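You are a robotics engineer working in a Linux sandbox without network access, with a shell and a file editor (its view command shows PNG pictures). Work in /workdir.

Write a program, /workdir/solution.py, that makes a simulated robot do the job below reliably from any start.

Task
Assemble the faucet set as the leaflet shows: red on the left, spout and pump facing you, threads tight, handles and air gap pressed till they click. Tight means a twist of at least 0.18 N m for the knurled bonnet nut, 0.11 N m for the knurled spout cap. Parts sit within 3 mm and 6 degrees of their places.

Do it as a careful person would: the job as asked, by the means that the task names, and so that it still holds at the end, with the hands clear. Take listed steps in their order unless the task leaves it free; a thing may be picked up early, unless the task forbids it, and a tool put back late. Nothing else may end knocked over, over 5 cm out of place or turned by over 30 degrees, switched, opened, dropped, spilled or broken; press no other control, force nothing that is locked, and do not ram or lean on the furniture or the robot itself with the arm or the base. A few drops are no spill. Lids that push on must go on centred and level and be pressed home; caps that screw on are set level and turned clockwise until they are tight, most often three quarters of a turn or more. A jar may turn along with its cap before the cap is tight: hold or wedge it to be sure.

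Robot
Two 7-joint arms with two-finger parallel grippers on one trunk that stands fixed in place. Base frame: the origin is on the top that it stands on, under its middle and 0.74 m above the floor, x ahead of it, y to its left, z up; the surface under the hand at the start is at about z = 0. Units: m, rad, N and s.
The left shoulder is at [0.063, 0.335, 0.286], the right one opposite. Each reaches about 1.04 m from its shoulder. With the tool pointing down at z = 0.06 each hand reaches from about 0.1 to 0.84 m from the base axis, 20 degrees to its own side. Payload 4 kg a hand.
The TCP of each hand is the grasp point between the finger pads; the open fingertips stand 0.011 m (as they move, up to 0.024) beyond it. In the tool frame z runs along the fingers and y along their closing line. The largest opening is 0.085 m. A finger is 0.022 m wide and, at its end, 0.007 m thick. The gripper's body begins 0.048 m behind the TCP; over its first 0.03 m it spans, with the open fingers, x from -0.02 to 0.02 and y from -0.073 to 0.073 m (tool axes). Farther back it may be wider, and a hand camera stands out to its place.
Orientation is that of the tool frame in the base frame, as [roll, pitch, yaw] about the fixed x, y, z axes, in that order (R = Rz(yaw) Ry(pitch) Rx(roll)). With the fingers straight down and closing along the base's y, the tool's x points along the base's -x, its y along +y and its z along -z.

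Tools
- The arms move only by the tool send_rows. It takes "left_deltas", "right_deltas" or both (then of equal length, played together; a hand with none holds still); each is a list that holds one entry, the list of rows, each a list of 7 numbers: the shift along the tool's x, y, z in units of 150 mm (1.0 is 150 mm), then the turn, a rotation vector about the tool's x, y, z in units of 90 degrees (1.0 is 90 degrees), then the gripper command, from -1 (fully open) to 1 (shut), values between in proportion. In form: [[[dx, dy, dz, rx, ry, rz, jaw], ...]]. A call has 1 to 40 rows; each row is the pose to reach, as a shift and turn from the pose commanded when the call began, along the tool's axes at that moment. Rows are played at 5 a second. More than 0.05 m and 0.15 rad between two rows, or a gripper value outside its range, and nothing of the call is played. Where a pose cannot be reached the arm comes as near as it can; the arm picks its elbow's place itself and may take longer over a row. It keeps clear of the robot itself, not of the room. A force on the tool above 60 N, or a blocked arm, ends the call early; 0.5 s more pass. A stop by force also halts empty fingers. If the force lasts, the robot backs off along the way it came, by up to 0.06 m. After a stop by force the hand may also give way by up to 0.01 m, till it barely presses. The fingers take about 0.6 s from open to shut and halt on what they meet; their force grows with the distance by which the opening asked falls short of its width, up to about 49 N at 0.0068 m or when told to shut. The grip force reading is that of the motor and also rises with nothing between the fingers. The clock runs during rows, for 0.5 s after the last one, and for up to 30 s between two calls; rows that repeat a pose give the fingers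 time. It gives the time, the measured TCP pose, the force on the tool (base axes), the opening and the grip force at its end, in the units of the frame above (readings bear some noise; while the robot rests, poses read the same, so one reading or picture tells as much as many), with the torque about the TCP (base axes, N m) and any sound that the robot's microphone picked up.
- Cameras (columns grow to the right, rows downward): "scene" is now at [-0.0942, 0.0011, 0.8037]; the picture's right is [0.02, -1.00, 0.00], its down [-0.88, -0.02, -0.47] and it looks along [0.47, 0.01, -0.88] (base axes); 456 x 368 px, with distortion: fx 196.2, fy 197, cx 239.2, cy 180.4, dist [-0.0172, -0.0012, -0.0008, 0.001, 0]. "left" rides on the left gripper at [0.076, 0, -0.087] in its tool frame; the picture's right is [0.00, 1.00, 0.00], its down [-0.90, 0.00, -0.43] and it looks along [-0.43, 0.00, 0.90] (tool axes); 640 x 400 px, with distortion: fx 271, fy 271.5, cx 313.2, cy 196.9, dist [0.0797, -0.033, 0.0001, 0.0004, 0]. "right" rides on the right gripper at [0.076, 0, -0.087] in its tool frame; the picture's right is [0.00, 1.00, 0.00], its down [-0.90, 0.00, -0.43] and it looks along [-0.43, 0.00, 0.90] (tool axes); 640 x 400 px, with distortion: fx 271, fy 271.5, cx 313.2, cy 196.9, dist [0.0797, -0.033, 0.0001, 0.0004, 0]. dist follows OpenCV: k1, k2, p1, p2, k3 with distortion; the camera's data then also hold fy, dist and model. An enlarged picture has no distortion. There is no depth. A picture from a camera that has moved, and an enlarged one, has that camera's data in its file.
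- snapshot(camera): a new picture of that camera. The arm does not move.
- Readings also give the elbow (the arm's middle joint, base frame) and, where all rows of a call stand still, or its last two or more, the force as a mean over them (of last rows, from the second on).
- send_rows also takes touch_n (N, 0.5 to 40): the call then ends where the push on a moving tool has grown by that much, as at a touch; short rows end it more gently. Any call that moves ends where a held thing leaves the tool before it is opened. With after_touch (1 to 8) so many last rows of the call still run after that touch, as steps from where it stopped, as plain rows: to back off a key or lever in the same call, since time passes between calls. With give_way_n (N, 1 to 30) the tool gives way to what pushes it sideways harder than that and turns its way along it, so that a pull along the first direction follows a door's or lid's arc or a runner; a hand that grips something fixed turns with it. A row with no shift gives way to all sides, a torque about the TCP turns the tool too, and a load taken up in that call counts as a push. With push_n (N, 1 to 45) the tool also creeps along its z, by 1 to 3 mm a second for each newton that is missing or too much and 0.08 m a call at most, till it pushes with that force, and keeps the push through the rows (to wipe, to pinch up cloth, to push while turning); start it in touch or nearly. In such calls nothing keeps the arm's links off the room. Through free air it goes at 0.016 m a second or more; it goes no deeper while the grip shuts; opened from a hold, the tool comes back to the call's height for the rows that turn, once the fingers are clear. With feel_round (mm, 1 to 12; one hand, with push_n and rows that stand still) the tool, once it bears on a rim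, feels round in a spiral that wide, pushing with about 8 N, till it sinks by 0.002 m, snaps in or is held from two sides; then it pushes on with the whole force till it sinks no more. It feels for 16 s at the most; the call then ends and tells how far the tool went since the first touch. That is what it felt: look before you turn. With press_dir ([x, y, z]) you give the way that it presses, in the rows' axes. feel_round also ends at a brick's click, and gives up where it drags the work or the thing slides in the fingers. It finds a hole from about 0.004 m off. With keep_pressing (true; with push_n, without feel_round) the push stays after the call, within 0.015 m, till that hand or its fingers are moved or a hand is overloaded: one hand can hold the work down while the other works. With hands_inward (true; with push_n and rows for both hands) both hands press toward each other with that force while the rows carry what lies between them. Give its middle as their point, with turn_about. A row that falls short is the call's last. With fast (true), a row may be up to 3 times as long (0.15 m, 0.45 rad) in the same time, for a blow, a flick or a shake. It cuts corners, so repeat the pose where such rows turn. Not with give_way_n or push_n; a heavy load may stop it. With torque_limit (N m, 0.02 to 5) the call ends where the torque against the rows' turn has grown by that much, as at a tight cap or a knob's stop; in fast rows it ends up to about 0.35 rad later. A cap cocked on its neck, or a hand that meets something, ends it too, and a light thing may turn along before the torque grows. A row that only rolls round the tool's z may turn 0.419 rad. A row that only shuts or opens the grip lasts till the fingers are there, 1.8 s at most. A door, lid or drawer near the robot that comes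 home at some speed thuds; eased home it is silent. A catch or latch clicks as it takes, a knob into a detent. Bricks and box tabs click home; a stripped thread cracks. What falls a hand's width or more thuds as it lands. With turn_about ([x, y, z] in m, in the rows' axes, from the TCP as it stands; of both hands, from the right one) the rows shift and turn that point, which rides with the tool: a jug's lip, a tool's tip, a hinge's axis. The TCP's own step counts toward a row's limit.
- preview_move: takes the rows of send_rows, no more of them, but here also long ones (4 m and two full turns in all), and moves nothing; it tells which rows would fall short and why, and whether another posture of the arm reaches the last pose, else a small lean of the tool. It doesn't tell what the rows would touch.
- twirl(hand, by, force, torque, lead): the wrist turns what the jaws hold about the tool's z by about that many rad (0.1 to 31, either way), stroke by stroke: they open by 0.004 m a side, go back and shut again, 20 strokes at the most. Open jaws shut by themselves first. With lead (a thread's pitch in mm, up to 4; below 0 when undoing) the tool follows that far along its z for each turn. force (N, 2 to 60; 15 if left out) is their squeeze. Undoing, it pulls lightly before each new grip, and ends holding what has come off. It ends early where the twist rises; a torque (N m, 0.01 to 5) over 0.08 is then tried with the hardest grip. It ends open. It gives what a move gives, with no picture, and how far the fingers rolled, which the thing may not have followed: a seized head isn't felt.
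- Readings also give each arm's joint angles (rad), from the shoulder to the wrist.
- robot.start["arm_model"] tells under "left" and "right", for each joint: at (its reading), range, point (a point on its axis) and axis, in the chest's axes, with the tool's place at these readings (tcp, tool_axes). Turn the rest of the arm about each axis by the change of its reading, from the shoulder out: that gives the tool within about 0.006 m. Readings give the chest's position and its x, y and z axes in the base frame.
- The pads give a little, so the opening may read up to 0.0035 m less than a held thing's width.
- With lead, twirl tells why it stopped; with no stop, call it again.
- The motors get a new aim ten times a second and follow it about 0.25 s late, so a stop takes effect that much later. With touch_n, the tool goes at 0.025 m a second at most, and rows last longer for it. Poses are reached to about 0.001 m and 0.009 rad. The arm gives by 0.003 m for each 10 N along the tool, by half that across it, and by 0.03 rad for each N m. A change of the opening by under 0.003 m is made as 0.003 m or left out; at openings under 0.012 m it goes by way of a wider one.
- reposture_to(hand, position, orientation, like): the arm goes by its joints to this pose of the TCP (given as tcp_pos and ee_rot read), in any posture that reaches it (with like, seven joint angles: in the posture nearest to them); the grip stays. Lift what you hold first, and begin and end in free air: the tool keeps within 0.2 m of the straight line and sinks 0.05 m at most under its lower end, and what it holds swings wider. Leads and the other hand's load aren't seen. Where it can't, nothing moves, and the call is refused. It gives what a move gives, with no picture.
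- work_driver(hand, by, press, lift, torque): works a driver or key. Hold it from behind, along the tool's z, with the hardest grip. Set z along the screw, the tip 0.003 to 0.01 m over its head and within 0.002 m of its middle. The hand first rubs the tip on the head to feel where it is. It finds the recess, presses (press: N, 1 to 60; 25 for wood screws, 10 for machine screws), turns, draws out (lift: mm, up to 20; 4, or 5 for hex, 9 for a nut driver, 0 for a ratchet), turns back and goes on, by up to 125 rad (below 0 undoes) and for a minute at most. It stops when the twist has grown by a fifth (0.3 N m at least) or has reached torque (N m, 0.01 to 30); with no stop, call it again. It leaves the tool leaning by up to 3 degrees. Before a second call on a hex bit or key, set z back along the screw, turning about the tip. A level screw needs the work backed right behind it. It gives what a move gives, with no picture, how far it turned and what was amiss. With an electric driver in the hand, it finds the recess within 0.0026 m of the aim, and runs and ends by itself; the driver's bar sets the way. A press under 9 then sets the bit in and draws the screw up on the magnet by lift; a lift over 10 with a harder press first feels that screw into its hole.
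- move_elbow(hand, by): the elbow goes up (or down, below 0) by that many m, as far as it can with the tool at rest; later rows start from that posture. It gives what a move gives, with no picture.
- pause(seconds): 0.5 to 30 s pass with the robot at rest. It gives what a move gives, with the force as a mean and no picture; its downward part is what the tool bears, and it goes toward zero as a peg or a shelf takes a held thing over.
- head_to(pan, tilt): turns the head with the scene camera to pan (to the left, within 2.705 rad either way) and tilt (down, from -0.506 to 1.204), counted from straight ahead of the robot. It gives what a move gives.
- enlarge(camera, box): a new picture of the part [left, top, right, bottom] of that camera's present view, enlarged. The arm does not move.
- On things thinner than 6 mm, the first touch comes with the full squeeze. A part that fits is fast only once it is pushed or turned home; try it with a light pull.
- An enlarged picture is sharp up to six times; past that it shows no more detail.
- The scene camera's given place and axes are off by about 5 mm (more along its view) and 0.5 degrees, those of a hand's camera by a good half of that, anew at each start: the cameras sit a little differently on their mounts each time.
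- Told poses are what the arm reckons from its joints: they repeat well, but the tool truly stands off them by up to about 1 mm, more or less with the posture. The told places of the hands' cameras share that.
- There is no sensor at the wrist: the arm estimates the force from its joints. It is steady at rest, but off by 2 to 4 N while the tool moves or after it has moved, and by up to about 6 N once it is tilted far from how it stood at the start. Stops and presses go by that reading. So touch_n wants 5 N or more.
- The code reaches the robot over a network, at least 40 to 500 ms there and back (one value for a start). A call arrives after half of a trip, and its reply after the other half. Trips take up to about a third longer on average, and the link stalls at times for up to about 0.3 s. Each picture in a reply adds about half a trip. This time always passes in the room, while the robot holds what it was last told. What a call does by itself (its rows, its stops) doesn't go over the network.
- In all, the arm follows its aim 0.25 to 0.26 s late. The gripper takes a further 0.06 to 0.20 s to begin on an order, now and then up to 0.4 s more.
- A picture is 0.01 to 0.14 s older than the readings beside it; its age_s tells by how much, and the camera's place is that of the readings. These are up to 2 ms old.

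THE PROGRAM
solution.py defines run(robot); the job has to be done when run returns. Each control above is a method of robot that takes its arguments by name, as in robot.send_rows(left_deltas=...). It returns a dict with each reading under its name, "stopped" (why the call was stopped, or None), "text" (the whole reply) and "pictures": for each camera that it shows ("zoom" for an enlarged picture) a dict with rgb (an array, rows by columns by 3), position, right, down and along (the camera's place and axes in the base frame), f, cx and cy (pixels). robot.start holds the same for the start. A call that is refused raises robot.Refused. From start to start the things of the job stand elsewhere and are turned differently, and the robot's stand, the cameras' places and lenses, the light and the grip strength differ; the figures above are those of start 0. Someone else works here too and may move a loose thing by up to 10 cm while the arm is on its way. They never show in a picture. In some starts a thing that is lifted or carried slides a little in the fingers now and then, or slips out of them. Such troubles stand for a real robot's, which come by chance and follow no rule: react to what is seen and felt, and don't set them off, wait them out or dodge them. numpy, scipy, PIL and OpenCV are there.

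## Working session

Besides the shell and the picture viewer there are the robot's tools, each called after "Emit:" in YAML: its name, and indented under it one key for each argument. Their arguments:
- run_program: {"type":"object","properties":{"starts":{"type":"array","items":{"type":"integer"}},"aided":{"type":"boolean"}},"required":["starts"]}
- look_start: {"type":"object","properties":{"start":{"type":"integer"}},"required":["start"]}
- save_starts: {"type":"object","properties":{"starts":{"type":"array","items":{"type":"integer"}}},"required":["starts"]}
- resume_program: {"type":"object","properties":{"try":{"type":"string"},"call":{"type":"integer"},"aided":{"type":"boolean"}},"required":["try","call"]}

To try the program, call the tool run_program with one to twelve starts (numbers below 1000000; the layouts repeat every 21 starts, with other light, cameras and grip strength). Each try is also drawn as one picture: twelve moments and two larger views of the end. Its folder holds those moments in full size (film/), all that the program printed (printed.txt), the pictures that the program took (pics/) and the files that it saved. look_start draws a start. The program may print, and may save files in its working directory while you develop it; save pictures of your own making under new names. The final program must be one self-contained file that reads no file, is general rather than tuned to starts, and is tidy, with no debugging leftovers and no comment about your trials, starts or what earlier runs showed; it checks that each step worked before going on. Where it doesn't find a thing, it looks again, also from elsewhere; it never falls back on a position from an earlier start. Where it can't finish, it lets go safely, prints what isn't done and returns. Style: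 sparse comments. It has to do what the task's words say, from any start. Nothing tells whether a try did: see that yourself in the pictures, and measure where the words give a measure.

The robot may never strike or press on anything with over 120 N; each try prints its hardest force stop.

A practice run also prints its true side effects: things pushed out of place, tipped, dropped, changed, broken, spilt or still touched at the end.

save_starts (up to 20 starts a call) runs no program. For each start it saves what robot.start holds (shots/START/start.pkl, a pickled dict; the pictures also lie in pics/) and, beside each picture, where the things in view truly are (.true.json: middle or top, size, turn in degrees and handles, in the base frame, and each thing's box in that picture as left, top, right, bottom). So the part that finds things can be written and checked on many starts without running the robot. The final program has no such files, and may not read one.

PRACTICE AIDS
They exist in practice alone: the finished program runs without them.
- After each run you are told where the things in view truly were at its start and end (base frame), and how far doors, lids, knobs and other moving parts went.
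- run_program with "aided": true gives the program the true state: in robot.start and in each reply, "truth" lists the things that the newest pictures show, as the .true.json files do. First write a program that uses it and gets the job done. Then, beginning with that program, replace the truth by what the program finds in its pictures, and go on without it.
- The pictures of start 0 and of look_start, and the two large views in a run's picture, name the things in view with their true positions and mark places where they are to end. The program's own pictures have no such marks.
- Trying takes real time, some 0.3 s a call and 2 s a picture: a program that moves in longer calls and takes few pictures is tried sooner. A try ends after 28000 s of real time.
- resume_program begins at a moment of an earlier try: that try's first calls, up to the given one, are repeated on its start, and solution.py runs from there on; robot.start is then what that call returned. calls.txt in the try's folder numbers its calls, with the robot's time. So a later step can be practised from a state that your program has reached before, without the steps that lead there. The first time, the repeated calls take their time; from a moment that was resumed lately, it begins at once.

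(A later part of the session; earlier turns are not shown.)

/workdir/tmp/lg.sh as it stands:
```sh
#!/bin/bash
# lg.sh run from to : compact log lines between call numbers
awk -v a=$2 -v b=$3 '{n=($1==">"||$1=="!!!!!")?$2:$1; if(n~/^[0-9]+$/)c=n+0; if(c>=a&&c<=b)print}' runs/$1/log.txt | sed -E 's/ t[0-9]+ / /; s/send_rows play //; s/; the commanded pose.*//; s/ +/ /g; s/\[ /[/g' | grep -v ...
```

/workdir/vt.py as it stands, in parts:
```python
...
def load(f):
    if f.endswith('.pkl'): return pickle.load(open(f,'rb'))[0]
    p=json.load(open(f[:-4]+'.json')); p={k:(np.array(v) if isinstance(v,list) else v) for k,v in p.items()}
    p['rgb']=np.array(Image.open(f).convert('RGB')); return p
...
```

```bash
cd /workdir && for d in runs/014_*; do echo "## $d"; grep -E "DROP|UNSEEN|GAVEUP|!!!!!| seek " $d/log.txt | cut -c1-150; done | head -330
```

```text
## runs/014_start42
DROP 93 cold cartridge from [ -86.9 -239.8  103.5]
!!!!! 93 cold cartridge it slipped out of the fingers
98 t210 seek cold cartridge [ 255.3 -217.7    9.8] err[ 1.4 -1.1  0.3] lean 82/82
DROP 178 hot bonnet nut from [ 20.6  82.  199.9]
!!!!! 178 hot bonnet nut it slipped out of the fingers
186 t368 seek hot bonnet nut [524.2 146.8  20.3] err[ 0.2  3.  -0.7] lean 90/103
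!!!!! 232 hot bonnet nut there is no way to take it
237 t491 seek hot bonnet nut [546.3 157.2  20.3] err[ 0.4  1.  -0.7] lean 90/90
!!!!! 261 hot bonnet nut there is no way to take it
266 t568 seek hot bonnet nut [546.3 157.4  20.2] err[ 0.3  0.  -0.8] lean 90/90
!!!!! 290 hot bonnet nut there is no way to take it
295 t646 seek hot bonnet nut [533.8 157.2  20.2] err[ 5.8  0.1 -0.8] lean 90/90
!!!!! 319 hot bonnet nut there is no way to take it
324 t715 seek hot bonnet nut [545.6 157.9  20.3] err[-0.4  0.5 -0.7] lean 90/90
!!!!! 348 hot bonnet nut there is no way to take it
GAVEUP 348 hot bonnet nut [(array([-108.,  330.,    9.]), 0), (array([172., 107.,  21.]), 90)]
DROP 370 cold bonnet nut from [  -1.9 -101.4  179. ]
!!!!! 370 cold bonnet nut it slipped out of the fingers
UNSEEN 420 cold bonnet nut [(array([   0., -100.,  125.]), 0), (array([172., 107.,  21.]), 90)]
GAVEUP 421 cold bonnet nut [(array([   0., -100.,  125.]), 0), (array([172., 107.,  21.]), 90)]
DROP 442 spout from [ 73.1 -60.6 198.7]
!!!!! 442 spout it slipped out of the fingers
447 t947 seek spout [518.8 -79.1  19.5] err[4.9 2.4 0.2] lean 90/90
DROP 535 spout cap from [  3.6   1.2 174.2]
!!!!! 535 spout cap it slipped out of the fingers
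!!!!! 557 spout cap it cannot be put there as it sits in the fingers
DROP 635 hot handle from [ -3.1  98.  116.3]
!!!!! 635 hot handle it slipped out of the fingers
!!!!! 651 hot handle the fingers did not get it
!!!!! 663 hot handle the fingers did not get it
!!!!! 677 hot handle the fingers did not get it
!!!!! 689 hot handle the fingers did not get it
!!!!! 713 hot handle it slipped out of the fingers
GAVEUP 713 hot handle [(array([  0., 102., 140.]), 2)]
## runs/014_start43
DROP 69 hot cartridge from [  1.  101.  139.4]
!!!!! 69 hot cartridge it slipped out of the fingers
UNSEEN 114 hot cartridge [(array([ 34., 156.,  98.]), 82)]
GAVEUP 115 hot cartridge [(array([ 34., 156.,  98.]), 82)]
DROP 136 cold cartridge from [ -64.3 -130.7  107.8]
!!!!! 136 cold cartridge it slipped out of the fingers
141 t308 seek cold cartridge [ 216.2 -151.4    9.8] err[-1.2  1.3  0.3] lean 82/82
!!!!! 271 cold cartridge it cannot be taken in a way that fits
!!!!! 399 cold cartridge it cannot be taken in a way that fits
!!!!! 520 cold cartridge it cannot be taken in a way that fits
!!!!! 655 cold cartridge it cannot be taken in a way that fits
DROP 730 deck plate from [-199.9  145.3   44. ]
!!!!! 730 deck plate it slipped out of the fingers
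735 t1915 seek deck plate [156.7 151.1  -0.4] err[-1.3  1.1 -0.4] lean 0/0
DROP 818 cold bonnet nut from [-149.9 -306.9   44.7]
!!!!! 818 cold bonnet nut it slipped out of the fingers
823 t2137 seek cold bonnet nut [ 200.6 -328.2   -0.1] err[-0.4  1.8 -0.1] lean 0/0
!!!!! 968 hot handle it did not click
!!!!! 982 hot handle it did not click
!!!!! 996 hot handle it did not click
!!!!! 1010 hot handle it did not click
!!!!! 1027 hot handle it did not click
!!!!! 1041 hot handle it did not click
GAVEUP 1041 hot handle [(array([  0., 100., 138.]), 0)]
DROP 1099 air gap cap from [137.4 128.9 226.3]
!!!!! 1099 air gap cap it slipped out of the fingers
1104 t2788 seek air gap cap [561.7  23.4  17.8] err[-1.3  0.4 -0.1] lean 180/180
DROP 1177 pump collar from [219.2 285.1  38.8]
!!!!! 1177 pump collar it slipped out of the fingers
1182 t2936 seek pump collar [582.5 284.4  -0. ] err[-0.5 -0.6 -0. ] lean 0/0
DROP 1232 air gap cover from [  21.5 -211.8  158.3]
!!!!! 1232 air gap cover it slipped out of the fingers
1237 t3013 seek air gap cover [ 508.2 -251.    21.5] err[-2.8  0.8 -0.5] lean 90/90
## runs/014_start46
DROP 93 cold cartridge from [-183.7 -331.8  283.8]
!!!!! 93 cold cartridge it slipped out of the fingers
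98 t246 seek cold cartridge [ 165.8 -339.7    9.8] err[ -5.4   0.  -13.7] lean 82/46
!!!!! 127 cold cartridge the arm did not get there
!!!!! 130 cold cartridge the hand could not get there
!!!!! 137 cold cartridge the arm did not get there
!!!!! 144 cold cartridge the arm did not get there
!!!!! 147 cold cartridge the hand could not get there
GAVEUP 147 cold cartridge [(array([-198., -271.,   14.]), 82)]
DROP 169 deck plate from [-80.8  -1.1 197. ]
!!!!! 169 deck plate it slipped out of the fingers
174 t485 seek deck plate [220.8 -66.6   0.2] 
DROP 223 hot bonnet nut from [-64.4 142.  144. ]
!!!!! 223 hot bonnet nut it slipped out of the fingers
228 t606 seek hot bonnet nut [163.  145.1  18. ] err[-0.  -0.9 -0. ] lean 180/180
!!!!! 252 hot bonnet nut the arm did not get there
DROP 387 spout from [ -0.9  -0.5 199. ]
!!!!! 387 spout it slipped out of the fingers
392 t1147 seek spout [106.1 -72.5  19.4] 
DROP 466 spout cap from [ 130.3 -360.1   74.1]
!!!!! 466 spout cap it slipped out of the fingers
471 t1321 seek spout cap [ 386.9 -309.7   18.3] err[ 3.3 -7.4  6.3] lean 90/0
!!!!! 482 spout cap the fingers did not get it
!!!!! 494 spout cap the fingers did not get it
!!!!! 506 spout cap the fingers did not get it
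!!!!! 523 spout cap the fingers did not get it
!!!!! 546 spout cap it cannot be put there as it sits in the fingers
GAVEUP 546 spout cap [(array([ -1.,   1., 251.]), 9)]
DROP 574 hot handle from [ 88.9 114.1 115.5]
!!!!! 574 hot handle it slipped out of the fingers
579 t1583 seek hot handle [500.5 117.9  -0. ] err[ 0.5 -1.1 -0.2] lean 0/0
!!!!! 612 hot handle it does not sit right
!!!!! 646 hot handle it does not sit right
!!!!! 678 hot handle it does not sit right
!!!!! 710 hot handle it does not sit right
!!!!! 745 hot handle it does not sit right
GAVEUP 745 hot handle [(array([  0., 100., 146.]), 2)]
## runs/014_start47
DROP 66 hot cartridge from [-80.9 543.   48.6]
!!!!! 66 hot cartridge it slipped out of the fingers
71 t173 seek hot cartridge [244.9 450.3   9.8] err[0.5 1.5 0.3] lean 82/82
!!!!! 87 hot cartridge it slipped out of the fingers
92 t240 seek hot cartridge [275.8  97.8   9.8] err[0.5 2.3 0.2] lean 82/82
!!!!! 104 hot cartridge it slipped out of the fingers
109 t272 seek hot cartridge [295.1 113.9   9.8] err[0.  1.8 0.3] lean 82/82
DROP 218 hot bonnet nut from [ 99.4  55.4 130. ]
!!!!! 218 hot bonnet nut it slipped out of the fingers
223 t447 seek hot bonnet nut [463.1 -23.6  -0. ] err[ 2.1  0.4 -0. ] lean 0/180
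!!!!! 280 hot bonnet nut it does not sit right
!!!!! 315 hot bonnet nut the arm did not get there
!!!!! 364 hot bonnet nut there is no way to take it
381 t1012 seek hot bonnet nut [154.7 119.8  18.1] 
!!!!! 413 hot bonnet nut the arm did not get there
!!!!! 416 hot bonnet nut the hand could not get there
GAVEUP 416 hot bonnet nut [(array([-218.,  350.,    9.]), 0), (array([-247.,  221.,   20.]), 90)]
DROP 473 spout from [ 162.7 -246.3   99.6]
!!!!! 473 spout it slipped out of the fingers
478 t1278 seek spout [ 522.8 -396.3   19.4] err[ 2.7  2.8 -5.9] lean 90/90
!!!!! 580 spout it cannot be taken in a way that fits
DROP 704 cold handle from [ 121.5 -208.8   95.6]
!!!!! 704 cold handle it slipped out of the fingers
709 t1804 seek cold handle [ 502.2 -236.9   25. ] err[ 2.5 -3.3 -0. ] lean 90/92
!!!!! 733 cold handle there is no way to take it
738 t1844 seek cold handle [ 503.4 -235.7   25. ] err[ 4.1 -1.9 -0. ] lean 90/92
!!!!! 762 cold handle there is no way to take it
767 t1885 seek cold handle [ 503.1 -234.3   24.9] err[ 4.2 -0.4 -0. ] lean 90/92
!!!!! 791 cold handle there is no way to take it
796 t1926 seek cold handle [ 503.4 -234.4   25. ] err[ 4.1 -0.7  0. ] lean 90/92
!!!!! 820 cold handle there is no way to take it
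825 t1967 seek cold handle [ 503.3 -234.2   25. ] err[ 4.1 -0.4 -0. ] lean 90/92
!!!!! 849 cold handle there is no way to take it
GAVEUP 849 cold handle [(array([ 126., -101.,   25.]), 92)]
DROP 868 air gap cap from [-23.2  68.4 204.5]
!!!!! 868 air gap cap it slipped out of the fingers
873 t2039 seek air gap cap [92.7 21.4 17.8] err[-0.3 -0.6 -0.1] lean 180/180
!!!!! 889 air gap cap it slipped out of the fingers
894 t2098 seek air gap cap [ 423.3 -486.9   17.8] err[ 2.3  0.1 -0.1] lean 180/180
DROP 988 pump collar from [-84.3 465.4  49.3]
!!!!! 988 pump collar it slipped out of the fingers
993 t2290 seek pump collar [337.4 404.9  35.9] err[ 0.4  1.9 -0.1] lean 180/180
DROP 1112 soap pump from [193.8 237.1 115.5]
!!!!! 1112 soap pump it slipped out of the fingers
1117 t2520 seek soap pump [651.8  99.8  13. ] err[2.6 0.  0. ] lean 90/90
!!!!! 1158 soap pump there is no way to take it
1166 t2636 seek soap pump [648.8  99.6  13. ] err[-0.5  0.3  0. ] lean 90/90
## runs/014_start48
!!!!! 119 deck plate the fingers did not get it
!!!!! 131 deck plate the fingers did not get it
!!!!! 160 deck plate there is no way to take it
165 t344 seek deck plate [455.3  99.7  -0.2] err[ 0.3  2.7 -0.2] lean 0/0
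!!!!! 189 deck plate there is no way to take it
194 t386 seek deck plate [455.  100.   -0.1] err[-0.   3.  -0.1] lean 0/0
!!!!! 214 deck plate the fingers did not get it
!!!!! 243 deck plate there is no way to take it
GAVEUP 243 deck plate [(array([90., 43., 10.]), 0)]
293 t658 seek cold bonnet nut [ 273.8 -406.9   -0. ] err[-1.2 -1.9 -0. ] lean 0/0
DROP 415 spout cap from [  1.6  -0.6 238.8]
!!!!! 415 spout cap it slipped out of the fingers
420 t960 seek spout cap [535.8  85.   23.9] err[45.8 15.  -6. ] lean 180/90
431 t978 seek spout cap [540.8 114.7  23.9] err[50.8 44.7 -6. ] lean 180/90
!!!!! 447 spout cap there is no way to take it
455 t1024 seek spout cap [491.9  65.5  18.4] err[11.4  2.8  0.4] lean 90/90
!!!!! 479 spout cap there is no way to take it
487 t1086 seek spout cap [ 466.8 -523.9   24. ] err[ -23.2 -593.9   -6. ] lean 180/90
!!!!! 503 spout cap the fingers did not get it
520 t1176 seek spout cap [ 574.6 -545.8   18.3] err[  96.3 -618.3    0.3] lean 90/90
!!!!! 532 spout cap the hand could not get there
!!!!! 553 spout cap the fingers did not get it
GAVEUP 553 spout cap [(array([125.,  20.,  18.]), 90)]
DROP 613 cold handle from [  29.3 -136.9  188.5]
!!!!! 613 cold handle it slipped out of the fingers
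618 t1367 seek cold handle [ 548.7 -312.6   25.1] err[ 4.8 -0.5 -4.9] lean 90/106
DROP 743 pump collar from [  0.9 177.5  84.1]
!!!!! 743 pump collar it slipped out of the fingers
DROP 796 air gap cover from [ -10.8 -203.8  165.7]
!!!!! 796 air gap cover it slipped out of the fingers
801 t1742 seek air gap cover [526.1 191.8  21.5] err[-110.8  499.6   -1.5] lean 90/180
811 t1761 seek air gap cover [695.  211.1  21.5] err[ 40.5 510.1  -1.5] lean 90/180
824 t1789 seek air gap cover [ 653.5 -321.6    0. ] err[-1.5  0.4  0. ] lean 0/180
DROP 922 soap pump from [252.2 211.4  73.1]
!!!!! 922 soap pump it slipped out of the fingers
927 t2026 seek soap pump [626.7 269.9  13. ] err[-0.8  1.2  0. ] lean 90/90
## runs/014_start52
DROP 91 cold cartridge from [ -1.  -99.6 178. ]
!!!!! 91 cold cartridge it slipped out of the fingers
UNSEEN 136 cold cartridge [(array([  36., -166.,   98.]), 82)]
GAVEUP 137 cold cartridge [(array([  36., -166.,   98.]), 82)]
DROP 157 deck plate from [-104.3  -31.2  158.2]
!!!!! 157 deck plate it slipped out of the fingers
162 t328 seek deck plate [185.  -34.8  -0. ] err[-2.   1.2 -0. ] lean 0/180
DROP 229 hot bonnet nut from [-10.1 -57.7 185.6]
!!!!! 229 hot bonnet nut it slipped out of the fingers
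260 t509 seek hot bonnet nut [ 251.4 -418.    20.3] err[ 1.1  0.1 -0.7] lean 90/90
DROP 399 spout cap from [ 147.3 -135.3  141.3]
!!!!! 399 spout cap it slipped out of the fingers
404 t929 seek spout cap [ 498.5 -143.6   23.9] 
DROP 502 hot handle from [ 82.  136.6 155.9]
!!!!! 502 hot handle it slipped out of the fingers
507 t1236 seek hot handle [418.   90.4  25. ] err[-1.1  1.5 -0. ] lean 90/92
!!!!! 531 hot handle there is no way to take it
539 t1324 seek hot handle [589.3 188.7  67.5] err[146.3 123.7   8.8] lean 180/92
546 t1336 seek hot handle [417.3  89.4  25. ] err[-1.5  0.7  0. ] lean 90/92
!!!!! 566 hot handle there is no way to take it
574 t1416 seek hot handle [588. 154.  25.] err[145.6 122.8  -0. ] lean 90/92
581 t1429 seek hot handle [417.4  89.3  25. ] err[-1.4  0.8 -0. ] lean 90/92
!!!!! 601 hot handle there is no way to take it
631 t1551 seek hot handle [ 490.6 -539.1   67.6] err[  47.6 -604.1    8.8] lean 180/92
650 t1593 seek hot handle [563.4  94.9  67.6] err[120.4  29.9   8.8] lean 180/92
!!!!! 672 hot handle there is no way to take it
677 t1671 seek hot handle [ 580.4 -137.5   25. ] err[ 136.7 -236.3   -0. ] lean 90/92
698 t1713 seek hot handle [464.9  48.5  25. ] err[ 5.8 13.2  0. ] lean 90/92
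707 t1740 seek hot handle [419.   90.5  25. ] err[-0.3  1.4 -0. ] lean 90/92
!!!!! 723 hot handle there is no way to take it
GAVEUP 723 hot handle [(array([78., 65., 25.]), 92)]
DROP 744 cold handle from [  29.8 -138.6  174.3]
!!!!! 744 cold handle it slipped out of the fingers
752 t1836 seek cold handle [424.4  84.1  25. ] err[-64.9  31.7   0. ] lean 90/92
782 t1912 seek cold handle [420.5 101.1  25. ] err[-66.7  52.1   0. ] lean 90/92
!!!!! 794 cold handle there is no way to take it
799 t1953 seek cold handle [593.  192.7  67.5] err[ 76.  159.7   8.8] lean 180/92
!!!!! 823 cold handle there is no way to take it
848 t2071 seek cold handle [ 487.9 -537.4   67.6] err[ -29.1 -570.4    8.8] lean 180/92
876 t2128 seek cold handle [423.3 101.4  25. ] err[-64.1  52.   -0. ] lean 90/92
!!!!! 896 cold handle there is no way to take it
919 t2234 seek cold handle [427.2 516.9  25. ] err[-89.6 517.7   0.1] lean 90/92
929 t2253 seek cold handle [461.4 563.   25. ] err[-64.  497.3   0. ] lean 90/92
950 t2303 seek cold handle [421.7 100.8  25. ] err[-65.7  51.4  -0. ] lean 90/92
!!!!! 966 cold handle there is no way to take it
974 t2359 seek cold handle [421.4 100.4  25.1] err[-65.8  51.5   0.1] lean 90/92
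!!!!! 998 cold handle there is no way to take it
GAVEUP 998 cold handle [(array([152.,  33.,  25.]), 92)]
## runs/014_start53
!!!!! 146 hot bonnet nut the fingers did not get it
DROP 168 hot bonnet nut from [241.9 164.1 310.2]
!!!!! 168 hot bonnet nut it slipped out of the fingers
173 t332 seek hot bonnet nut [571.4 129.4  18. ] err[ 0.4 -1.6 -0. ] lean 180/180
!!!!! 193 hot bonnet nut the arm did not get there
!!!!! 356 spout it cannot be put there as it sits in the fingers
369 t868 seek spout [ 706.6 -312.5   11.9] err[-9.7 -2.6 26.6] lean 3/16
UNSEEN 415 spout [(array([ 267., -314.,   29.]), 16)]
GAVEUP 416 spout [(array([ 267., -314.,   29.]), 16)]
435 t1025 seek spout cap [688.3 551.6  18.3] err[ 84.9 903.    6.3] lean 90/0
!!!!! 462 spout cap there is no way to take it
481 t1156 seek spout cap [446.9 536.8  23.9] err[-167.1  882.8   -0. ] lean 180/0
505 t1226 seek spout cap [702.4 556.9   0. ] err[ 88.4 902.9  -0. ] lean 0/0
527 t1273 seek spout cap [443.8 570.8  24. ] err[-170.2  916.8    0.1] lean 180/0
545 t1319 seek spout cap [462.1 579.9   0.1] err[-151.9  925.9    0. ] lean 0/0
562 t1351 seek spout cap [450.6 537.6   0.1] err[-163.4  883.6    0.1] lean 0/0
!!!!! 562 spout cap there is no way to take it
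582 t1396 seek spout cap [ 477.7 -534.4   23.9] err[-136.3 -188.4   -0. ] lean 180/0
594 t1437 seek spout cap [ 600.4 -364.2   18.3] err[-8.5 -7.4  6.3] lean 90/0
603 t1462 seek spout cap [ 608.  -327.    18.3] err[-3.6  7.3  6.3] lean 90/0
DROP 626 spout cap from [104.1 -93.5 135.4]
!!!!! 626 spout cap it slipped out of the fingers
631 t1517 seek spout cap [ 485.2 -136.    23.9] 
!!!!! 684 spout cap it does not sit right
!!!!! 816 spout cap it does not go on
829 t1844 seek spout cap [ 668.2 -464.5   18.3] err[3.  5.1 6.3] lean 90/0
844 t1868 seek spout cap [ 648.3 -451.5   18.3] err[-9.   1.3  6.3] lean 90/0
DROP 928 hot handle from [134.5 112.8  38.5]
!!!!! 928 hot handle it slipped out of the fingers
933 t2118 seek hot handle [467.5 155.4  25. ] err[-1.5 -0.3  0. ] lean 90/92
## runs/014_start54
DROP 67 hot cartridge from [117.7 411.  131.7]
!!!!! 67 hot cartridge it slipped out of the fingers
72 t189 seek hot cartridge [409.6 411.5   9.8] err[ 0.2 -0.6  0.3] lean 82/82
!!!!! 157 hot cartridge it slipped out of the fingers
162 t419 seek hot cartridge [ 106.5 -175.3    9.9] err[-1.9  0.1  0.3] lean 82/82
!!!!! 167 hot cartridge the arm did not get there
!!!!! 170 hot cartridge the hand could not get there
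214 t517 seek cold cartridge [ 634.6 -211.1   -0. ] err[-0.4  0.9 -0.2] lean 0/0
DROP 257 deck plate from [-157.4  153.6  104.3]
!!!!! 257 deck plate it slipped out of the fingers
262 t597 seek deck plate [206.6 156.9  -0.1] err[ 2.6 -0.1 -0.1] lean 0/0
DROP 308 hot bonnet nut from [-138.8  471.8   37.2]
!!!!! 308 hot bonnet nut it slipped out of the fingers
313 t685 seek hot bonnet nut [227.9 467.9  -0.1] err[-0.1  0.9 -0.1] lean 0/0
DROP 432 spout cap from [  78.  -105.4  187.2]
!!!!! 432 spout cap it slipped out of the fingers
437 t1056 seek spout cap [ 439.7 -129.7   23.9] 
!!!!! 452 spout cap it slipped out of the fingers
457 t1100 seek spout cap [ 449.7 -100.7   24. ] err[ 1.7  0.3 -0. ] lean 180/180
DROP 610 air gap cap from [155.8  -3.8 160.6]
!!!!! 610 air gap cap it slipped out of the fingers
615 t1500 seek air gap cap [540.8  -3.6  -0. ] err[-0.2  0.4 -0.1] lean 0/0
DROP 674 pump collar from [131.8 286.8 103.2]
!!!!! 674 pump collar it slipped out of the fingers
679 t1624 seek pump collar [502.7 295.6  -0.1] err[-0.3  0.6 -0.1] lean 0/0
## runs/014_start55
DROP 96 cold cartridge from [ 16.5 -96.4 163.6]
!!!!! 96 cold cartridge it slipped out of the fingers
101 t224 seek cold cartridge [458.8  95.7   9.8] err[1.  0.1 0.3] lean 82/82
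!!!!! 125 cold cartridge there is no way to take it
161 t377 seek cold cartridge [458.4  99.    9.9] err[1.1 1.4 0.4] lean 82/82
!!!!! 185 cold cartridge there is no way to take it
224 t535 seek cold cartridge [458.3  99.5   9.9] err[1.  1.9 0.3] lean 82/82
!!!!! 248 cold cartridge there is no way to take it
285 t680 seek cold cartridge [458.8  99.5   9.9] err[1.6 1.7 0.4] lean 82/82
!!!!! 309 cold cartridge there is no way to take it
341 t827 seek cold cartridge [457.7  99.2   9.8] err[0.  2.9 0.3] lean 82/82
!!!!! 365 cold cartridge there is no way to take it
GAVEUP 365 cold cartridge [(array([62., 89., 14.]), 82)]
DROP 386 deck plate from [-62.9  15.6 185.7]
!!!!! 386 deck plate it slipped out of the fingers
391 t942 seek deck plate [279.2  62.   -0.1] err[-0.8 -1.  -0.1] lean 0/0
!!!!! 404 deck plate the fingers did not get it
!!!!! 445 deck plate there is no way to take it
463 t1069 seek deck plate [283.5  59.6  -0.2] err[ 4.5  1.6 -0.2] lean 0/0
!!!!! 505 deck plate there is no way to take it
510 t1134 seek deck plate [284.4  59.1   0. ] err[5.4 1.1 0. ] lean 0/0
!!!!! 552 deck plate there is no way to take it
557 t1201 seek deck plate [284.2  59.    0. ] err[5.2 1.1 0. ] lean 0/0
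!!!!! 599 deck plate there is no way to take it
GAVEUP 599 deck plate [(array([-86.,  58.,  10.]), 0)]
DROP 620 hot bonnet nut from [ 51.7 424.7  86.2]
!!!!! 620 hot bonnet nut it slipped out of the fingers
625 t1304 seek hot bonnet nut [392.1 519.7  18. ] err[-0.9  0.7 -0. ] lean 180/180
!!!!! 652 hot bonnet nut the arm did not get there
!!!!! 662 hot bonnet nut the arm did not get there
DROP 760 spout from [ 163.  -326.    73.1]
```

```bash
cd /workdir && for d in runs/014_start55 runs/014_start57 runs/014_start61 runs/014_start62; do echo "## $d"; grep -E "DROP|UNSEEN|GAVEUP|!!!!!| seek " $d/log.txt | cut -c1-120; done | tail -n +32 | sed 's/it slipped out of the fingers/SLIP/'; ls runs/014_start48 | grep -v '^v0'; cat tmp/s2.py tmp/s1.py
```

```text
DROP 760 spout from [ 163.  -326.    73.1]
!!!!! 760 spout SLIP
765 t1796 seek spout [ 511.3 -387.7   12.1] err[ -3.1   0.3 -13.3] lean 3/14
!!!!! 876 spout it does not go on
920 t2100 seek spout [581.6  63.9  12. ] err[ 443.1 -186.4   26.6] lean 3/16
933 t2125 seek spout [589.6   9.6  12. ] err[ 451.  -240.7   26.6] lean 3/16
947 t2162 seek spout [557.9 224.   12. ] err[417.4 -26.6  26.6] lean 3/16
969 t2214 seek spout [594.8 -33.   12. ] err[ 456.8 -283.2   26.6] lean 3/16
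!!!!! 969 spout there is no way to take it
986 t2257 seek spout [100.   87.4  19.4] err[ -2.2   1.2 -13.9] lean 90/16
UNSEEN 1037 spout [(array([-213.,  167.,   29.]), 16)]
GAVEUP 1038 spout [(array([-213.,  167.,   29.]), 16)]
## runs/014_start57
DROP 63 hot cartridge from [ 84.6  24.7 117.2]
!!!!! 63 hot cartridge SLIP
68 t159 seek hot cartridge [ 473.6 -202.2    9.8] err[-0.  -0.2  0.3] lean 82/82
DROP 115 cold cartridge from [-164.7 -111.    59. ]
!!!!! 115 cold cartridge SLIP
120 t243 seek cold cartridge [ 162.2 -290.8    9.8] err[-0.4 -0.2  0.3] lean 82/82
DROP 230 hot bonnet nut from [ 44.3 162.  181.2]
!!!!! 230 hot bonnet nut SLIP
258 t533 seek hot bonnet nut [412.9 -20.7  18.2] 
271 t560 seek hot bonnet nut [413.4 -21.1  18. ] 
284 t590 seek hot bonnet nut [413.5 -21.1   0.1] 
297 t617 seek hot bonnet nut [413.5 -21.   18.1] 
310 t646 seek hot bonnet nut [414.5 -20.8  18. ] 
323 t674 seek hot bonnet nut [412.9 -20.6  18.1] 
336 t704 seek hot bonnet nut [414.4 -20.5  18. ] 
!!!!! 336 hot bonnet nut there is no way to take it
341 t710 seek hot bonnet nut [414.  -20.4  18. ] 
354 t736 seek hot bonnet nut [413.  -21.1  18. ] 
367 t766 seek hot bonnet nut [413.2 -20.8   0.1] 
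380 t793 seek hot bonnet nut [413.8 -21.2  18.1] 
393 t823 seek hot bonnet nut [414.1 -20.5  18.1] 
406 t851 seek hot bonnet nut [413.5 -20.9  18.1] 
419 t882 seek hot bonnet nut [414.  -20.4  18. ] 
!!!!! 419 hot bonnet nut there is no way to take it
424 t888 seek hot bonnet nut [413.6 -20.9  18. ] 
437 t914 seek hot bonnet nut [413.9 -20.9  18.1] 
450 t944 seek hot bonnet nut [414.3 -20.8  18.1] 
463 t972 seek hot bonnet nut [412.4 -21.3   0.1] 
476 t1001 seek hot bonnet nut [413.8 -21.2   0.1] 
489 t1028 seek hot bonnet nut [413.7 -20.8  18. ] 
502 t1057 seek hot bonnet nut [414.1 -20.5  18. ] 
!!!!! 502 hot bonnet nut there is no way to take it
507 t1064 seek hot bonnet nut [414.  -20.6  18. ] 
520 t1089 seek hot bonnet nut [413.7 -21.2  18. ] 
533 t1118 seek hot bonnet nut [414.2 -20.6  18.1] 
546 t1145 seek hot bonnet nut [413.  -21.    0.1] 
559 t1175 seek hot bonnet nut [414.3 -21.   18. ] 
572 t1203 seek hot bonnet nut [413.6 -20.8  18. ] 
585 t1232 seek hot bonnet nut [413.9 -20.6   0.1] 
!!!!! 585 hot bonnet nut there is no way to take it
590 t1239 seek hot bonnet nut [413.6 -20.4  18. ] 
603 t1265 seek hot bonnet nut [414.3 -21.7  18.1] 
616 t1294 seek hot bonnet nut [413.2 -20.7   0.1] 
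629 t1321 seek hot bonnet nut [413.7 -21.3  18. ] 
642 t1349 seek hot bonnet nut [413.4 -20.5   0.1] 
655 t1376 seek hot bonnet nut [413.6 -21.7  18.1] 
668 t1404 seek hot bonnet nut [414.2 -21.1  18.1] 
!!!!! 668 hot bonnet nut there is no way to take it
GAVEUP 668 hot bonnet nut []
DROP 727 spout from [ 124.6 -102.3  172. ]
!!!!! 727 spout SLIP
732 t1596 seek spout [ 533.6 -361.9   19.4] 
!!!!! 748 spout the fingers met something on the way down
!!!!! 779 spout the fingers met something on the way down
!!!!! 812 spout there is no way to take it
823 t1773 seek spout [ 537.3 -393.3   19.4] 
!!!!! 832 spout the fingers met something on the way down
!!!!! 843 spout the fingers met something on the way down
GAVEUP 843 spout []
!!!!! 861 spout cap the fingers met something on the way down
889 t1893 seek spout cap [649.8  67.9  -0. ] 
!!!!! 897 spout cap there is no way to take it
907 t1928 seek spout cap [ 628.1 -474.4    0. ] 
DROP 1012 cold handle from [  87.8 -185.8  110.3]
!!!!! 1012 cold handle SLIP
1023 t2213 seek cold handle [ 623.2 -498.3   -0. ] 
DROP 1075 air gap cap from [   1.6 -168.2  193.7]
!!!!! 1075 air gap cap SLIP
1080 t2299 seek air gap cap [ 259.6 -387.8   17.8] 
1265 t2622 seek air gap cover [530.3 404.1  21.4] 
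1273 t2647 seek air gap cover [709.7 338.1  21.5] 
!!!!! 1287 air gap cover there is no way to take it
1302 t2744 seek air gap cover [ 379.8 -488.3    0.1] 
DROP 1319 air gap cover from [   5.9 -185.   169.2]
!!!!! 1319 air gap cover SLIP
1333 t2795 seek air gap cover [ 459.3 -695.7    0.1] 
!!!!! 1437 air gap cover it does not go on
!!!!! 1570 air gap cover it does not go on
!!!!! 1696 air gap cover it does not go on
!!!!! 1811 air gap cover it does not go on
GAVEUP 1811 air gap cover []
## runs/014_start61
DROP 95 cold cartridge from [97.9 -5.7 92.2]
!!!!! 95 cold cartridge SLIP
100 t238 seek cold cartridge [ 501.6 -113.4    9.8] err[-0.6  0.7  0.3] lean 82/82
!!!!! 128 cold cartridge the arm did not get there
DROP 225 hot bonnet nut from [165.3 317.5 102.9]
!!!!! 225 hot bonnet nut SLIP
230 t555 seek hot bonnet nut [532.3 240.   -0.1] err[-0.7  1.  -0.1] lean 0/0
DROP 319 spout from [ 156.  -387.1   50.5]
!!!!! 319 spout SLIP
324 t884 seek spout [ 520.3 -486.6   12.1] err[-0.1 -1.7 -5.3] lean 3/4
!!!!! 432 spout it does not go on
487 t1219 seek spout [ 400.9 -200.2   12.2] err[ 230.7 -241.5   26.8] lean 3/16
UNSEEN 532 spout [(array([-178.,  224.,   29.]), 16)]
GAVEUP 533 spout [(array([-178.,  224.,   29.]), 16)]
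!!!!! 552 spout cap the fingers did not get it
572 t1428 seek spout cap [729.8 446.4  -0. ] err[ 349.8 1114.4   -0.1] lean 0/0
!!!!! 584 spout cap there is no way to take it
593 t1480 seek spout cap [183.6 107.8  18.3] err[-203.9  785.1    6.3] lean 90/0
615 t1555 seek spout cap [134.3  87.3  18.3] err[-238.1  746.1    6.3] lean 90/0
626 t1578 seek spout cap [248.  163.6  18.3] err[-139.7  840.8    6.3] lean 90/0
647 t1630 seek spout cap [565.6 456.4  -0. ] err[ 185.6 1124.4   -0.1] lean 0/0
!!!!! 647 spout cap there is no way to take it
664 t1670 seek spout cap [ 382.6 -664.6   -0. ] err[ 2.6  3.4 -0.1] lean 0/0
DROP 677 spout cap from [  16.2 -569.    39.4]
!!!!! 677 spout cap SLIP
682 t1697 seek spout cap [ 377.8 -663.8    0. ] err[ 2.8  3.2 -0. ] lean 0/0
DROP 848 pump collar from [105.9  59.1  38.9]
!!!!! 848 pump collar SLIP
853 t2078 seek pump collar [471.1 -38.   19.9] err[ 0.5 -5.   1.9] lean 90/69
902 t2189 seek pump collar [477.1  22.6  19.9] err[0.1 1.5 0.9] lean 90/90
932 t2262 seek pump collar [480.5  16.   36. ] err[ 1.5 -3.9 -0. ] lean 180/69
939 t2280 seek pump collar [480.1  -6.1  19.9] err[ 1.3 -8.1  1.9] lean 90/69
!!!!! 984 pump collar there is no way to take it
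1035 t2519 seek pump collar [705.4 442.6  19.9] err[234.3 470.1   1.9] lean 90/69
1055 t2570 seek pump collar [724.1 451.7  19.9] err[227.9 460.3   1.9] lean 90/69
1077 t2614 seek pump collar [459.4 475.9  36.1] err[-29.6 500.9   0.1] lean 180/69
!!!!! 1082 pump collar there is no way to take it
1090 t2646 seek pump collar [711.1 419.1  19.9] err[224.3 461.9   1.9] lean 90/69
1121 t2712 seek pump collar [491.2 -51.   19.9] err[ 4.  -8.1  1.9] lean 90/69
!!!!! 1143 pump collar there is no way to take it
1150 t2787 seek pump collar [490.4 -26.9  35.9] err[ 1.4 -1.9 -0.1] lean 180/69
1170 t2849 seek pump collar [476.  -24.1  19.9] err[4.9 3.1 1.9] lean 90/69
1177 t2874 seek pump collar [488.  -44.9  19.9] err[-0.2 -1.9  1.9] lean 90/69
1205 t2919 seek pump collar [572.4  69.3  -0. ] err[83.4 94.3 -0. ] lean 0/69
1212 t2933 seek pump collar [ 760.6 -197.    36. ] err[ 271.6 -172.     0. ] lean 180/69
!!!!! 1212 pump collar no camera gets there
!!!!! 1214 pump collar no camera gets there
GAVEUP 1214 pump collar [(array([124.,  75.,  18.]), 69)]
DROP 1235 air gap cover from [ -85.  -223.8  106. ]
!!!!! 1235 air gap cover SLIP
1240 t2978 seek air gap cover [ 263.7 -402.3   21.5] err[ 1.1 -1.2 -0.5] lean 90/90
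!!!!! 1280 air gap cover SLIP
1285 t3093 seek air gap cover [ 190.6 -383.7   -0. ] err[-0.4 -1.7 -0. ] lean 0/180
!!!!! 1360 air gap cover it does not go on
!!!!! 1472 air gap cover it does not go on
!!!!! 1581 air gap cover it does not go on
!!!!! 1699 air gap cover it does not go on
GAVEUP 1699 air gap cover [(array([   0., -173.,  158.]), 180)]
## runs/014_start62
DROP 155 hot bonnet nut from [ 32.5  66.7 204.4]
!!!!! 155 hot bonnet nut SLIP
160 t315 seek hot bonnet nut [535.2  73.1  18. ] 
DROP 239 cold bonnet nut from [   1.4 -100.6  217.5]
!!!!! 239 cold bonnet nut SLIP
280 t670 seek cold bonnet nut [ 755.5 -567.1   20.2] err[ 397.4 -511.3 -104.8] lean 90/0
UNSEEN 326 cold bonnet nut [(array([   0., -100.,  125.]), 0), (array([  0., 100., 120.]), 0)]
GAVEUP 327 cold bonnet nut [(array([   0., -100.,  125.]), 0), (array([  0., 100., 120.]), 0)]
DROP 348 spout from [ 169.7 -295.2   90.9]
!!!!! 348 spout SLIP
353 t790 seek spout [ 525.4 -269.7   11.9] err[-10.5  -0.4  26.6] lean 3/16
363 t809 seek spout [ 526.1 -270.7   12. ] err[-10.2  -6.3  26.6] lean 3/16
!!!!! 378 spout the fingers did not get it
399 t882 seek spout [586.9  79.8  12. ] err[121.3 259.4  26.7] lean 3/21
415 t918 seek spout [595.5 196.3  12. ] err[128.8 375.9  26.7] lean 3/21
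426 t945 seek spout [569.7  62.2  19.4] err[102.5 231.4 -13.9] lean 90/21
433 t964 seek spout [ 405.5 -156.6   12. ] err[-47.4 191.1  26.7] lean 3/21
!!!!! 437 spout there is no way to take it
452 t1018 seek spout [ 499.4 -264.5   12. ] err[-46.1  21.5  26.6] lean 3/21
470 t1063 seek spout [ 410.2 -115.6   12.1] err[-43.6 232.2  26.8] lean 3/21
!!!!! 490 spout there is no way to take it
530 t1234 seek spout [ 565.2 -289.1   12. ] err[ 18.  -10.8  26.6] lean 3/21
541 t1261 seek spout [ 350.  -236.7   12. ] err[-32.2   6.6  26.7] lean 3/21
552 t1283 seek spout [ 473.4 -539.    19.4] err[ 100.5 -248.6  -13.8] lean 90/21
577 t1339 seek spout [314.4 129.9  12.1] err[-152.3  309.5   26.7] lean 3/21
!!!!! 585 spout there is no way to take it
UNSEEN 633 spout [(array([  99., -314.,   29.]), 21)]
GAVEUP 634 spout [(array([  99., -314.,   29.]), 21)]
DROP 656 spout cap from [ -4.3 -61.2 196.2]
!!!!! 656 spout cap SLIP
661 t1539 seek spout cap [ 459.7 -161.    23.9] err[ 112.7 -159.  -104. ] lean 180/180
!!!!! 693 spout cap there is no way to take it
700 t1635 seek spout cap [690.1 572.1  18.3] err[354.8 576.7 -97.7] lean 90/180
!!!!! 735 spout cap there is no way to take it
740 t1754 seek spout cap [ 414.1 -249.7   18.3] err[  61.8 -258.5  -97.7] lean 90/180
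771 t1843 seek spout cap [ 433.3 -262.8   18.3] err[  91.3 -250.   -97.7] lean 90/180
!!!!! 775 spout cap there is no way to take it
803 t1926 seek spout cap [ 477.5 -487.6   23.9] err[ 130.5 -485.6 -104. ] lean 180/180
!!!!! 813 spout cap the fingers did not get it
!!!!! 829 spout cap the fingers met something on the way down
GAVEUP 829 spout cap [(array([-18., -52., 116.]), 180)]
calls.txt
film
film.png
log.txt
pics
printed.txt
solution.py
exec(open('dev/off.py').read())
# crops round the job's part, raw and with the believed pose: s2.py run n n run n ...
ims=[]; S=250
for a in sys.argv[1:]:
    if 'start' in a: run=a; continue
    if a[0]=='s': S=int(a[1:]); continue
    p=vpic(run,int(a.rstrip('dw'))); w=world(run,p); v=view_of(w,p); part=named(w,p['job'])
    if a[-1]=='w' or part.pose is None: im=cv2.resize(p['rgb'][:,:,::-1],(S,S*5//8),interpolation=cv2.INTER_AREA)
    else:
        uv=v.project(part.points())[0]; c=(uv.min(0)+uv.max(0))/2; h=max(np.ptp(uv,axis=0))*.65+4
        im=draw(v,p['rgb'],[(part.shape,part.pose)] if a[-1]=='d' else [])
        im=cv2.resize(cv2.getRectSubPix(im,(int(2*h),int(2*h)),tuple(map(float,c))),(S,S),interpolation=cv2.INTER_AREA)
    ims.append(label(im,run.split('start')[1]+' '+a))
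sheet(ims,min(1500//S,len(ims)))
exec(open('dev/off.py').read())
ims=[]; run=None; k=.6; cols=3
for a in sys.argv[1:]:
    if 'start' in a: run=a; continue
    if a[0]=='k': k=float(a[1:]); continue
    if a[0]=='c': cols=int(a[1:]); continue
    p=vpic(run,int(a.rstrip('d'))); im=p['rgb'][:,:,::-1]
    if a.endswith('d'):
        w=world(run,p); v=view_of(w,p); im=draw(v,p['rgb'],[(named(w,n).shape,named(w,n).pose) for n in p['ignored'] if named(w,n).pose is not None])
    ims.append(label(cv2.resize(im,None,fx=k,fy=k,interpolation=cv2.INTER_AREA),run[-7:]+' '+a))
sheet(ims,min(cols,len(ims)))
```

View /workdir/start0/pics/000_scene.png

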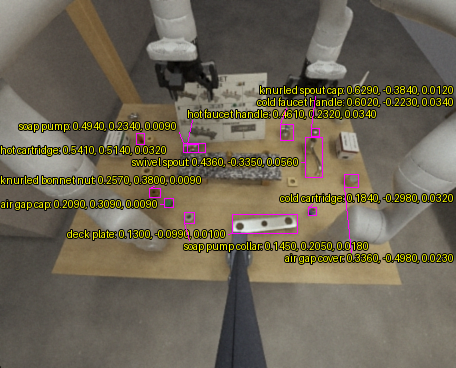

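```bash
cd /workdir && tmp/lg.sh 014_start46 98 147 XXX 260; echo; tmp/lg.sh 014_start46 240 256 XXX 260; echo; tmp/lg.sh 014_start53 180 196 XXX 260; echo;  tmp/lg.sh 014_start54 160 175 XXX 260
```

```text
98 seek cold cartridge [165.8 -339.7 9.8] err[-5.4 0. -13.7] lean 82/46
===== cold cartridge real 273
 > 104 reposture_to acall2 jump 
105 confirm True like 0.58 0.72 0.84 #0 err[-3.5 0.6 -13.7] lean 82/46
109 confirm True like 0.59 0.64 0.88 #0 err[-3.5 3.1 -13.7] lean 82/46
109 approach right w0 open 0 tilt 45 cost -8.3 0.8 seats False at [138.9 -383. 33.4] slide [34.4 83.1 0. ]
111 reach_in miss [-0.2 0.3 -0.2]
120 confirm False like 0.48 0.14 1.00 #0 err[2.3 15.2 0.6] lean 82/82
 > 124 send_rows acall2 play left hand out of reach, approached as far as the arm can: row 7 (row 7: joint 6 at its end (1 is at the shoulder); short by 0.027 m and 0.017 rad)
 > 125 send_rows acall2 play left hand out of reach, approached as far as the arm can: row 4 (row 4: joint 6 at its end (1 is at the shoulder); short by 0.023 m and 0.017 rad)
 > 126 send_rows acall2 play left hand out of reach, approached as far as the arm can: row 1 (row 1: joint 6 at its end (1 is at the shoulder); short by 0.029 m and 0.0 rad)
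 > 127 reposture_to acall2 jump it found no way there; nothing moved
!!!!! 127 cold cartridge the arm did not get there
 > 129 send_rows acall2 play left hand out of reach, approached as far as the arm can: row 1 (row 1: joint 6 at its end (1 is at the shoulder); short by 0.01 m and 0.0 rad)
===== cold cartridge real 414
 > 130 send_rows acall2 play left hand out of reach, approached as far as the arm can: row 1 (row 1: joint 6 at its end (1 is at the shoulder); short by 0.006 m and 0.0 rad)
!!!!! 130 cold cartridge the hand could not get there
 > 132 send_rows acall2 play left hand out of reach, approached as far as the arm can: row 1 (row 1: joint 6 at its end (1 is at the shoulder); short by 0.01 m and 0.0 rad)
===== cold cartridge real 457
 > 134 send_rows acall2 play left hand out of reach, approached as far as the arm can: row 2 (row 2: joint 6 at its end (1 is at the shoulder); short by 0.013 m and 0.017 rad)
 > 135 send_rows acall2 play left hand out of reach, approached as far as the arm can: row 2 (row 2: joint 6 at its end (1 is at the shoulder); short by 0.014 m and 0.017 rad)
 > 136 send_rows acall2 play left hand out of reach, approached as far as the arm can: row 1 (row 1: joint 6 at its end (1 is at the shoulder); short by 0.026 m and 0.0 rad)
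 > 137 reposture_to acall2 jump it found no way there; nothing moved
!!!!! 137 cold cartridge the arm did not get there
 > 139 send_rows acall2 play left hand out of reach, approached as far as the arm can: row 1 (row 1: joint 6 at its end (1 is at the shoulder); short by 0.01 m and 0.0 rad)
===== cold cartridge real 499
 > 141 send_rows acall2 play left hand out of reach, approached as far as the arm can: row 3 (row 3: joint 6 at its end (1 is at the shoulder); short by 0.002 m and 0.07 rad)
 > 142 send_rows acall2 play left hand out of reach, approached as far as the arm can: row 2 (row 2: joint 6 at its end (1 is at the shoulder); short by 0.002 m and 0.07 rad)
 > 143 send_rows acall2 play left hand out of reach, approached as far as the arm can: row 1 (row 1: joint 6 at its end (1 is at the shoulder); short by 0.037 m and 0.0 rad)
 > 144 reposture_to acall2 jump it found no way there; nothing moved
!!!!! 144 cold cartridge the arm did not get there
 > 146 send_rows acall2 play left hand out of reach, approached as far as the arm can: row 1 (row 1: joint 6 at its end (1 is at the shoulder); short by 0.01 m and 0.0 rad)
===== cold cartridge real 546
 > 147 send_rows acall2 play left hand out of reach, approached as far as the arm can: row 1 (row 1: joint 6 at its end (1 is at the shoulder); short by 0.005 m and 0.0 rad)
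!!!!! 147 cold cartridge the hand could not get there
GAVEUP 147 cold cartridge [(array([-198., -271., 14.]), 82)]

241 load w40.3 moved [-0.2 0.6 -0.2] [0.1 0. -0.5] like 0.84 0.89 0.98 #0 err[-1.3 0.8 0.6] lean 179/180
244 load w40.3 moved [0.4 0.2 0.8] [-0.1 0.2 -0. ] like 0.89 0.95 0.98 #1 err[-0.1 0.4 -1.5] lean 89/90
 > 245 send_rows acall2 play stopped in row 23 (right hand): touch
247 lay_down 
 > 249 send_rows acall2 play right hand out of reach, approached as far as the arm can: row 22 (row 22: joint 6 at its end (1 is at the shoulder); short by 0.005 m and 0.087 rad)
 > 250 send_rows acall2 play right hand out of reach, approached as far as the arm can: row 2 (row 2: joint 6 at its end (1 is at the shoulder); short by 0.007 m and 0.052 rad)
 > 252 reposture_to acall2 jump it found no way there; nothing moved
!!!!! 252 hot bonnet nut the arm did not get there
 > 254 send_rows acall2 play right hand out of reach, approached as far as the arm can: row 1 (row 1: joint 6 at its end (1 is at the shoulder); short by 0.011 m and 0.0 rad)
===== hot bonnet nut real 790

181 confirm True like 0.78 0.97 0.87 #0 err[-0.1 -0.1 -0. ] lean 180/180
181 approach left w40 open 54 tilt 15 cost 44.5 2.6 seats False at [565.2 130.9 27.8] slide [0. 0. 0.]
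183 reach_in miss [0.4 0.4 -0. ]
187 load w40.8 moved [-0.8 0.3 0.1] [-0.1 -0.9 0.1] like 0.88 0.99 0.99 #0 err[1.1 -0.2 0. ] lean 179/180
 > 190 send_rows acall2 play left hand out of reach, approached as far as the arm can: row 16 (row 16: the arm would meet the other arm; short by 0.009 m and 0.07 rad)
 > 191 send_rows acall2 play left hand out of reach, approached as far as the arm can: row 1 (row 1: the arm would meet the other arm; short by 0.012 m and 0.0 rad)
 > 192 send_rows acall2 play left hand out of reach, approached as far as the arm can: row 1 (row 1: the arm would meet the other arm; short by 0.031 m and 0.0 rad)
 > 193 reposture_to acall2 jump it found no way there; nothing moved
!!!!! 193 hot bonnet nut the arm did not get there

162 seek hot cartridge [106.5 -175.3 9.9] err[-1.9 0.1 0.3] lean 82/82
===== hot cartridge real 516
 > 164 send_rows acall2 play left hand out of reach, approached as far as the arm can: row 22 (row 22: the arm would meet the robot's body; short by 0.01 m and 0.105 rad)
 > 165 send_rows acall2 play left hand out of reach, approached as far as the arm can: row 2 (row 2: the arm would meet the robot's body; short by 0.012 m and 0.017 rad)
 > 166 send_rows acall2 play left hand out of reach, approached as far as the arm can: row 1 (row 1: the arm would meet the robot's body; short by 0.034 m and 0.0 rad)
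 > 167 reposture_to acall2 jump it found no way there; nothing moved
!!!!! 167 hot cartridge the arm did not get there
 > 169 send_rows acall2 play left hand out of reach, approached as far as the arm can: row 1 (row 1: the arm would meet the robot's body; short by 0.012 m and 0.0 rad)
===== hot cartridge real 525
 > 170 send_rows acall2 play left hand out of reach, approached as far as the arm can: row 1 (row 1: the arm would meet the robot's body; short by 0.018 m and 0.0 rad)
!!!!! 170 hot cartridge the hand could not get there
 > 172 send_rows acall2 play left hand out of reach, approached as far as the arm can: row 1 (row 1: the arm would meet the robot's body; short by 0.012 m and 0.0 rad)
===== hot cartridge real 529
```

```bash
cd /workdir && sed -n '120,135p' runs/014_start46/calls.txt | cut -c1-330; python3 - <<'E'
import pickle,numpy as np
s=pickle.load(open('shots/4/start.pkl','rb'))
print(np.round(s['arm_model']['right']['range'],2).tolist()); print(np.round(s['arm_model']['left']['range'],2).tolist())
E
```

```text
120 324.0 s enlarge
121 324.7 s enlarge
122 339.2 s send_rows
123 348.2 s send_rows
124 350.8 s send_rows
125 352.8 s send_rows
126 353.8 s send_rows
127 355.3 s send_rows
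128 356.4 s send_rows
129 370.7 s send_rows
130 371.8 s send_rows
131 372.8 s send_rows
132 386.7 s send_rows
133 388.1 s send_rows
134 389.4 s send_rows
135 390.5 s send_rows
[[-3.05, 3.05], [-2.2, 2.2], [-3.05, 3.05], [0.03, 2.53], [-3.05, 3.05], [-2.04, 2.04], [-3.05, 3.05]]
[[-3.05, 3.05], [-2.2, 2.2], [-3.05, 3.05], [0.03, 2.53], [-3.05, 3.05], [-2.04, 2.04], [-3.05, 3.05]]
```

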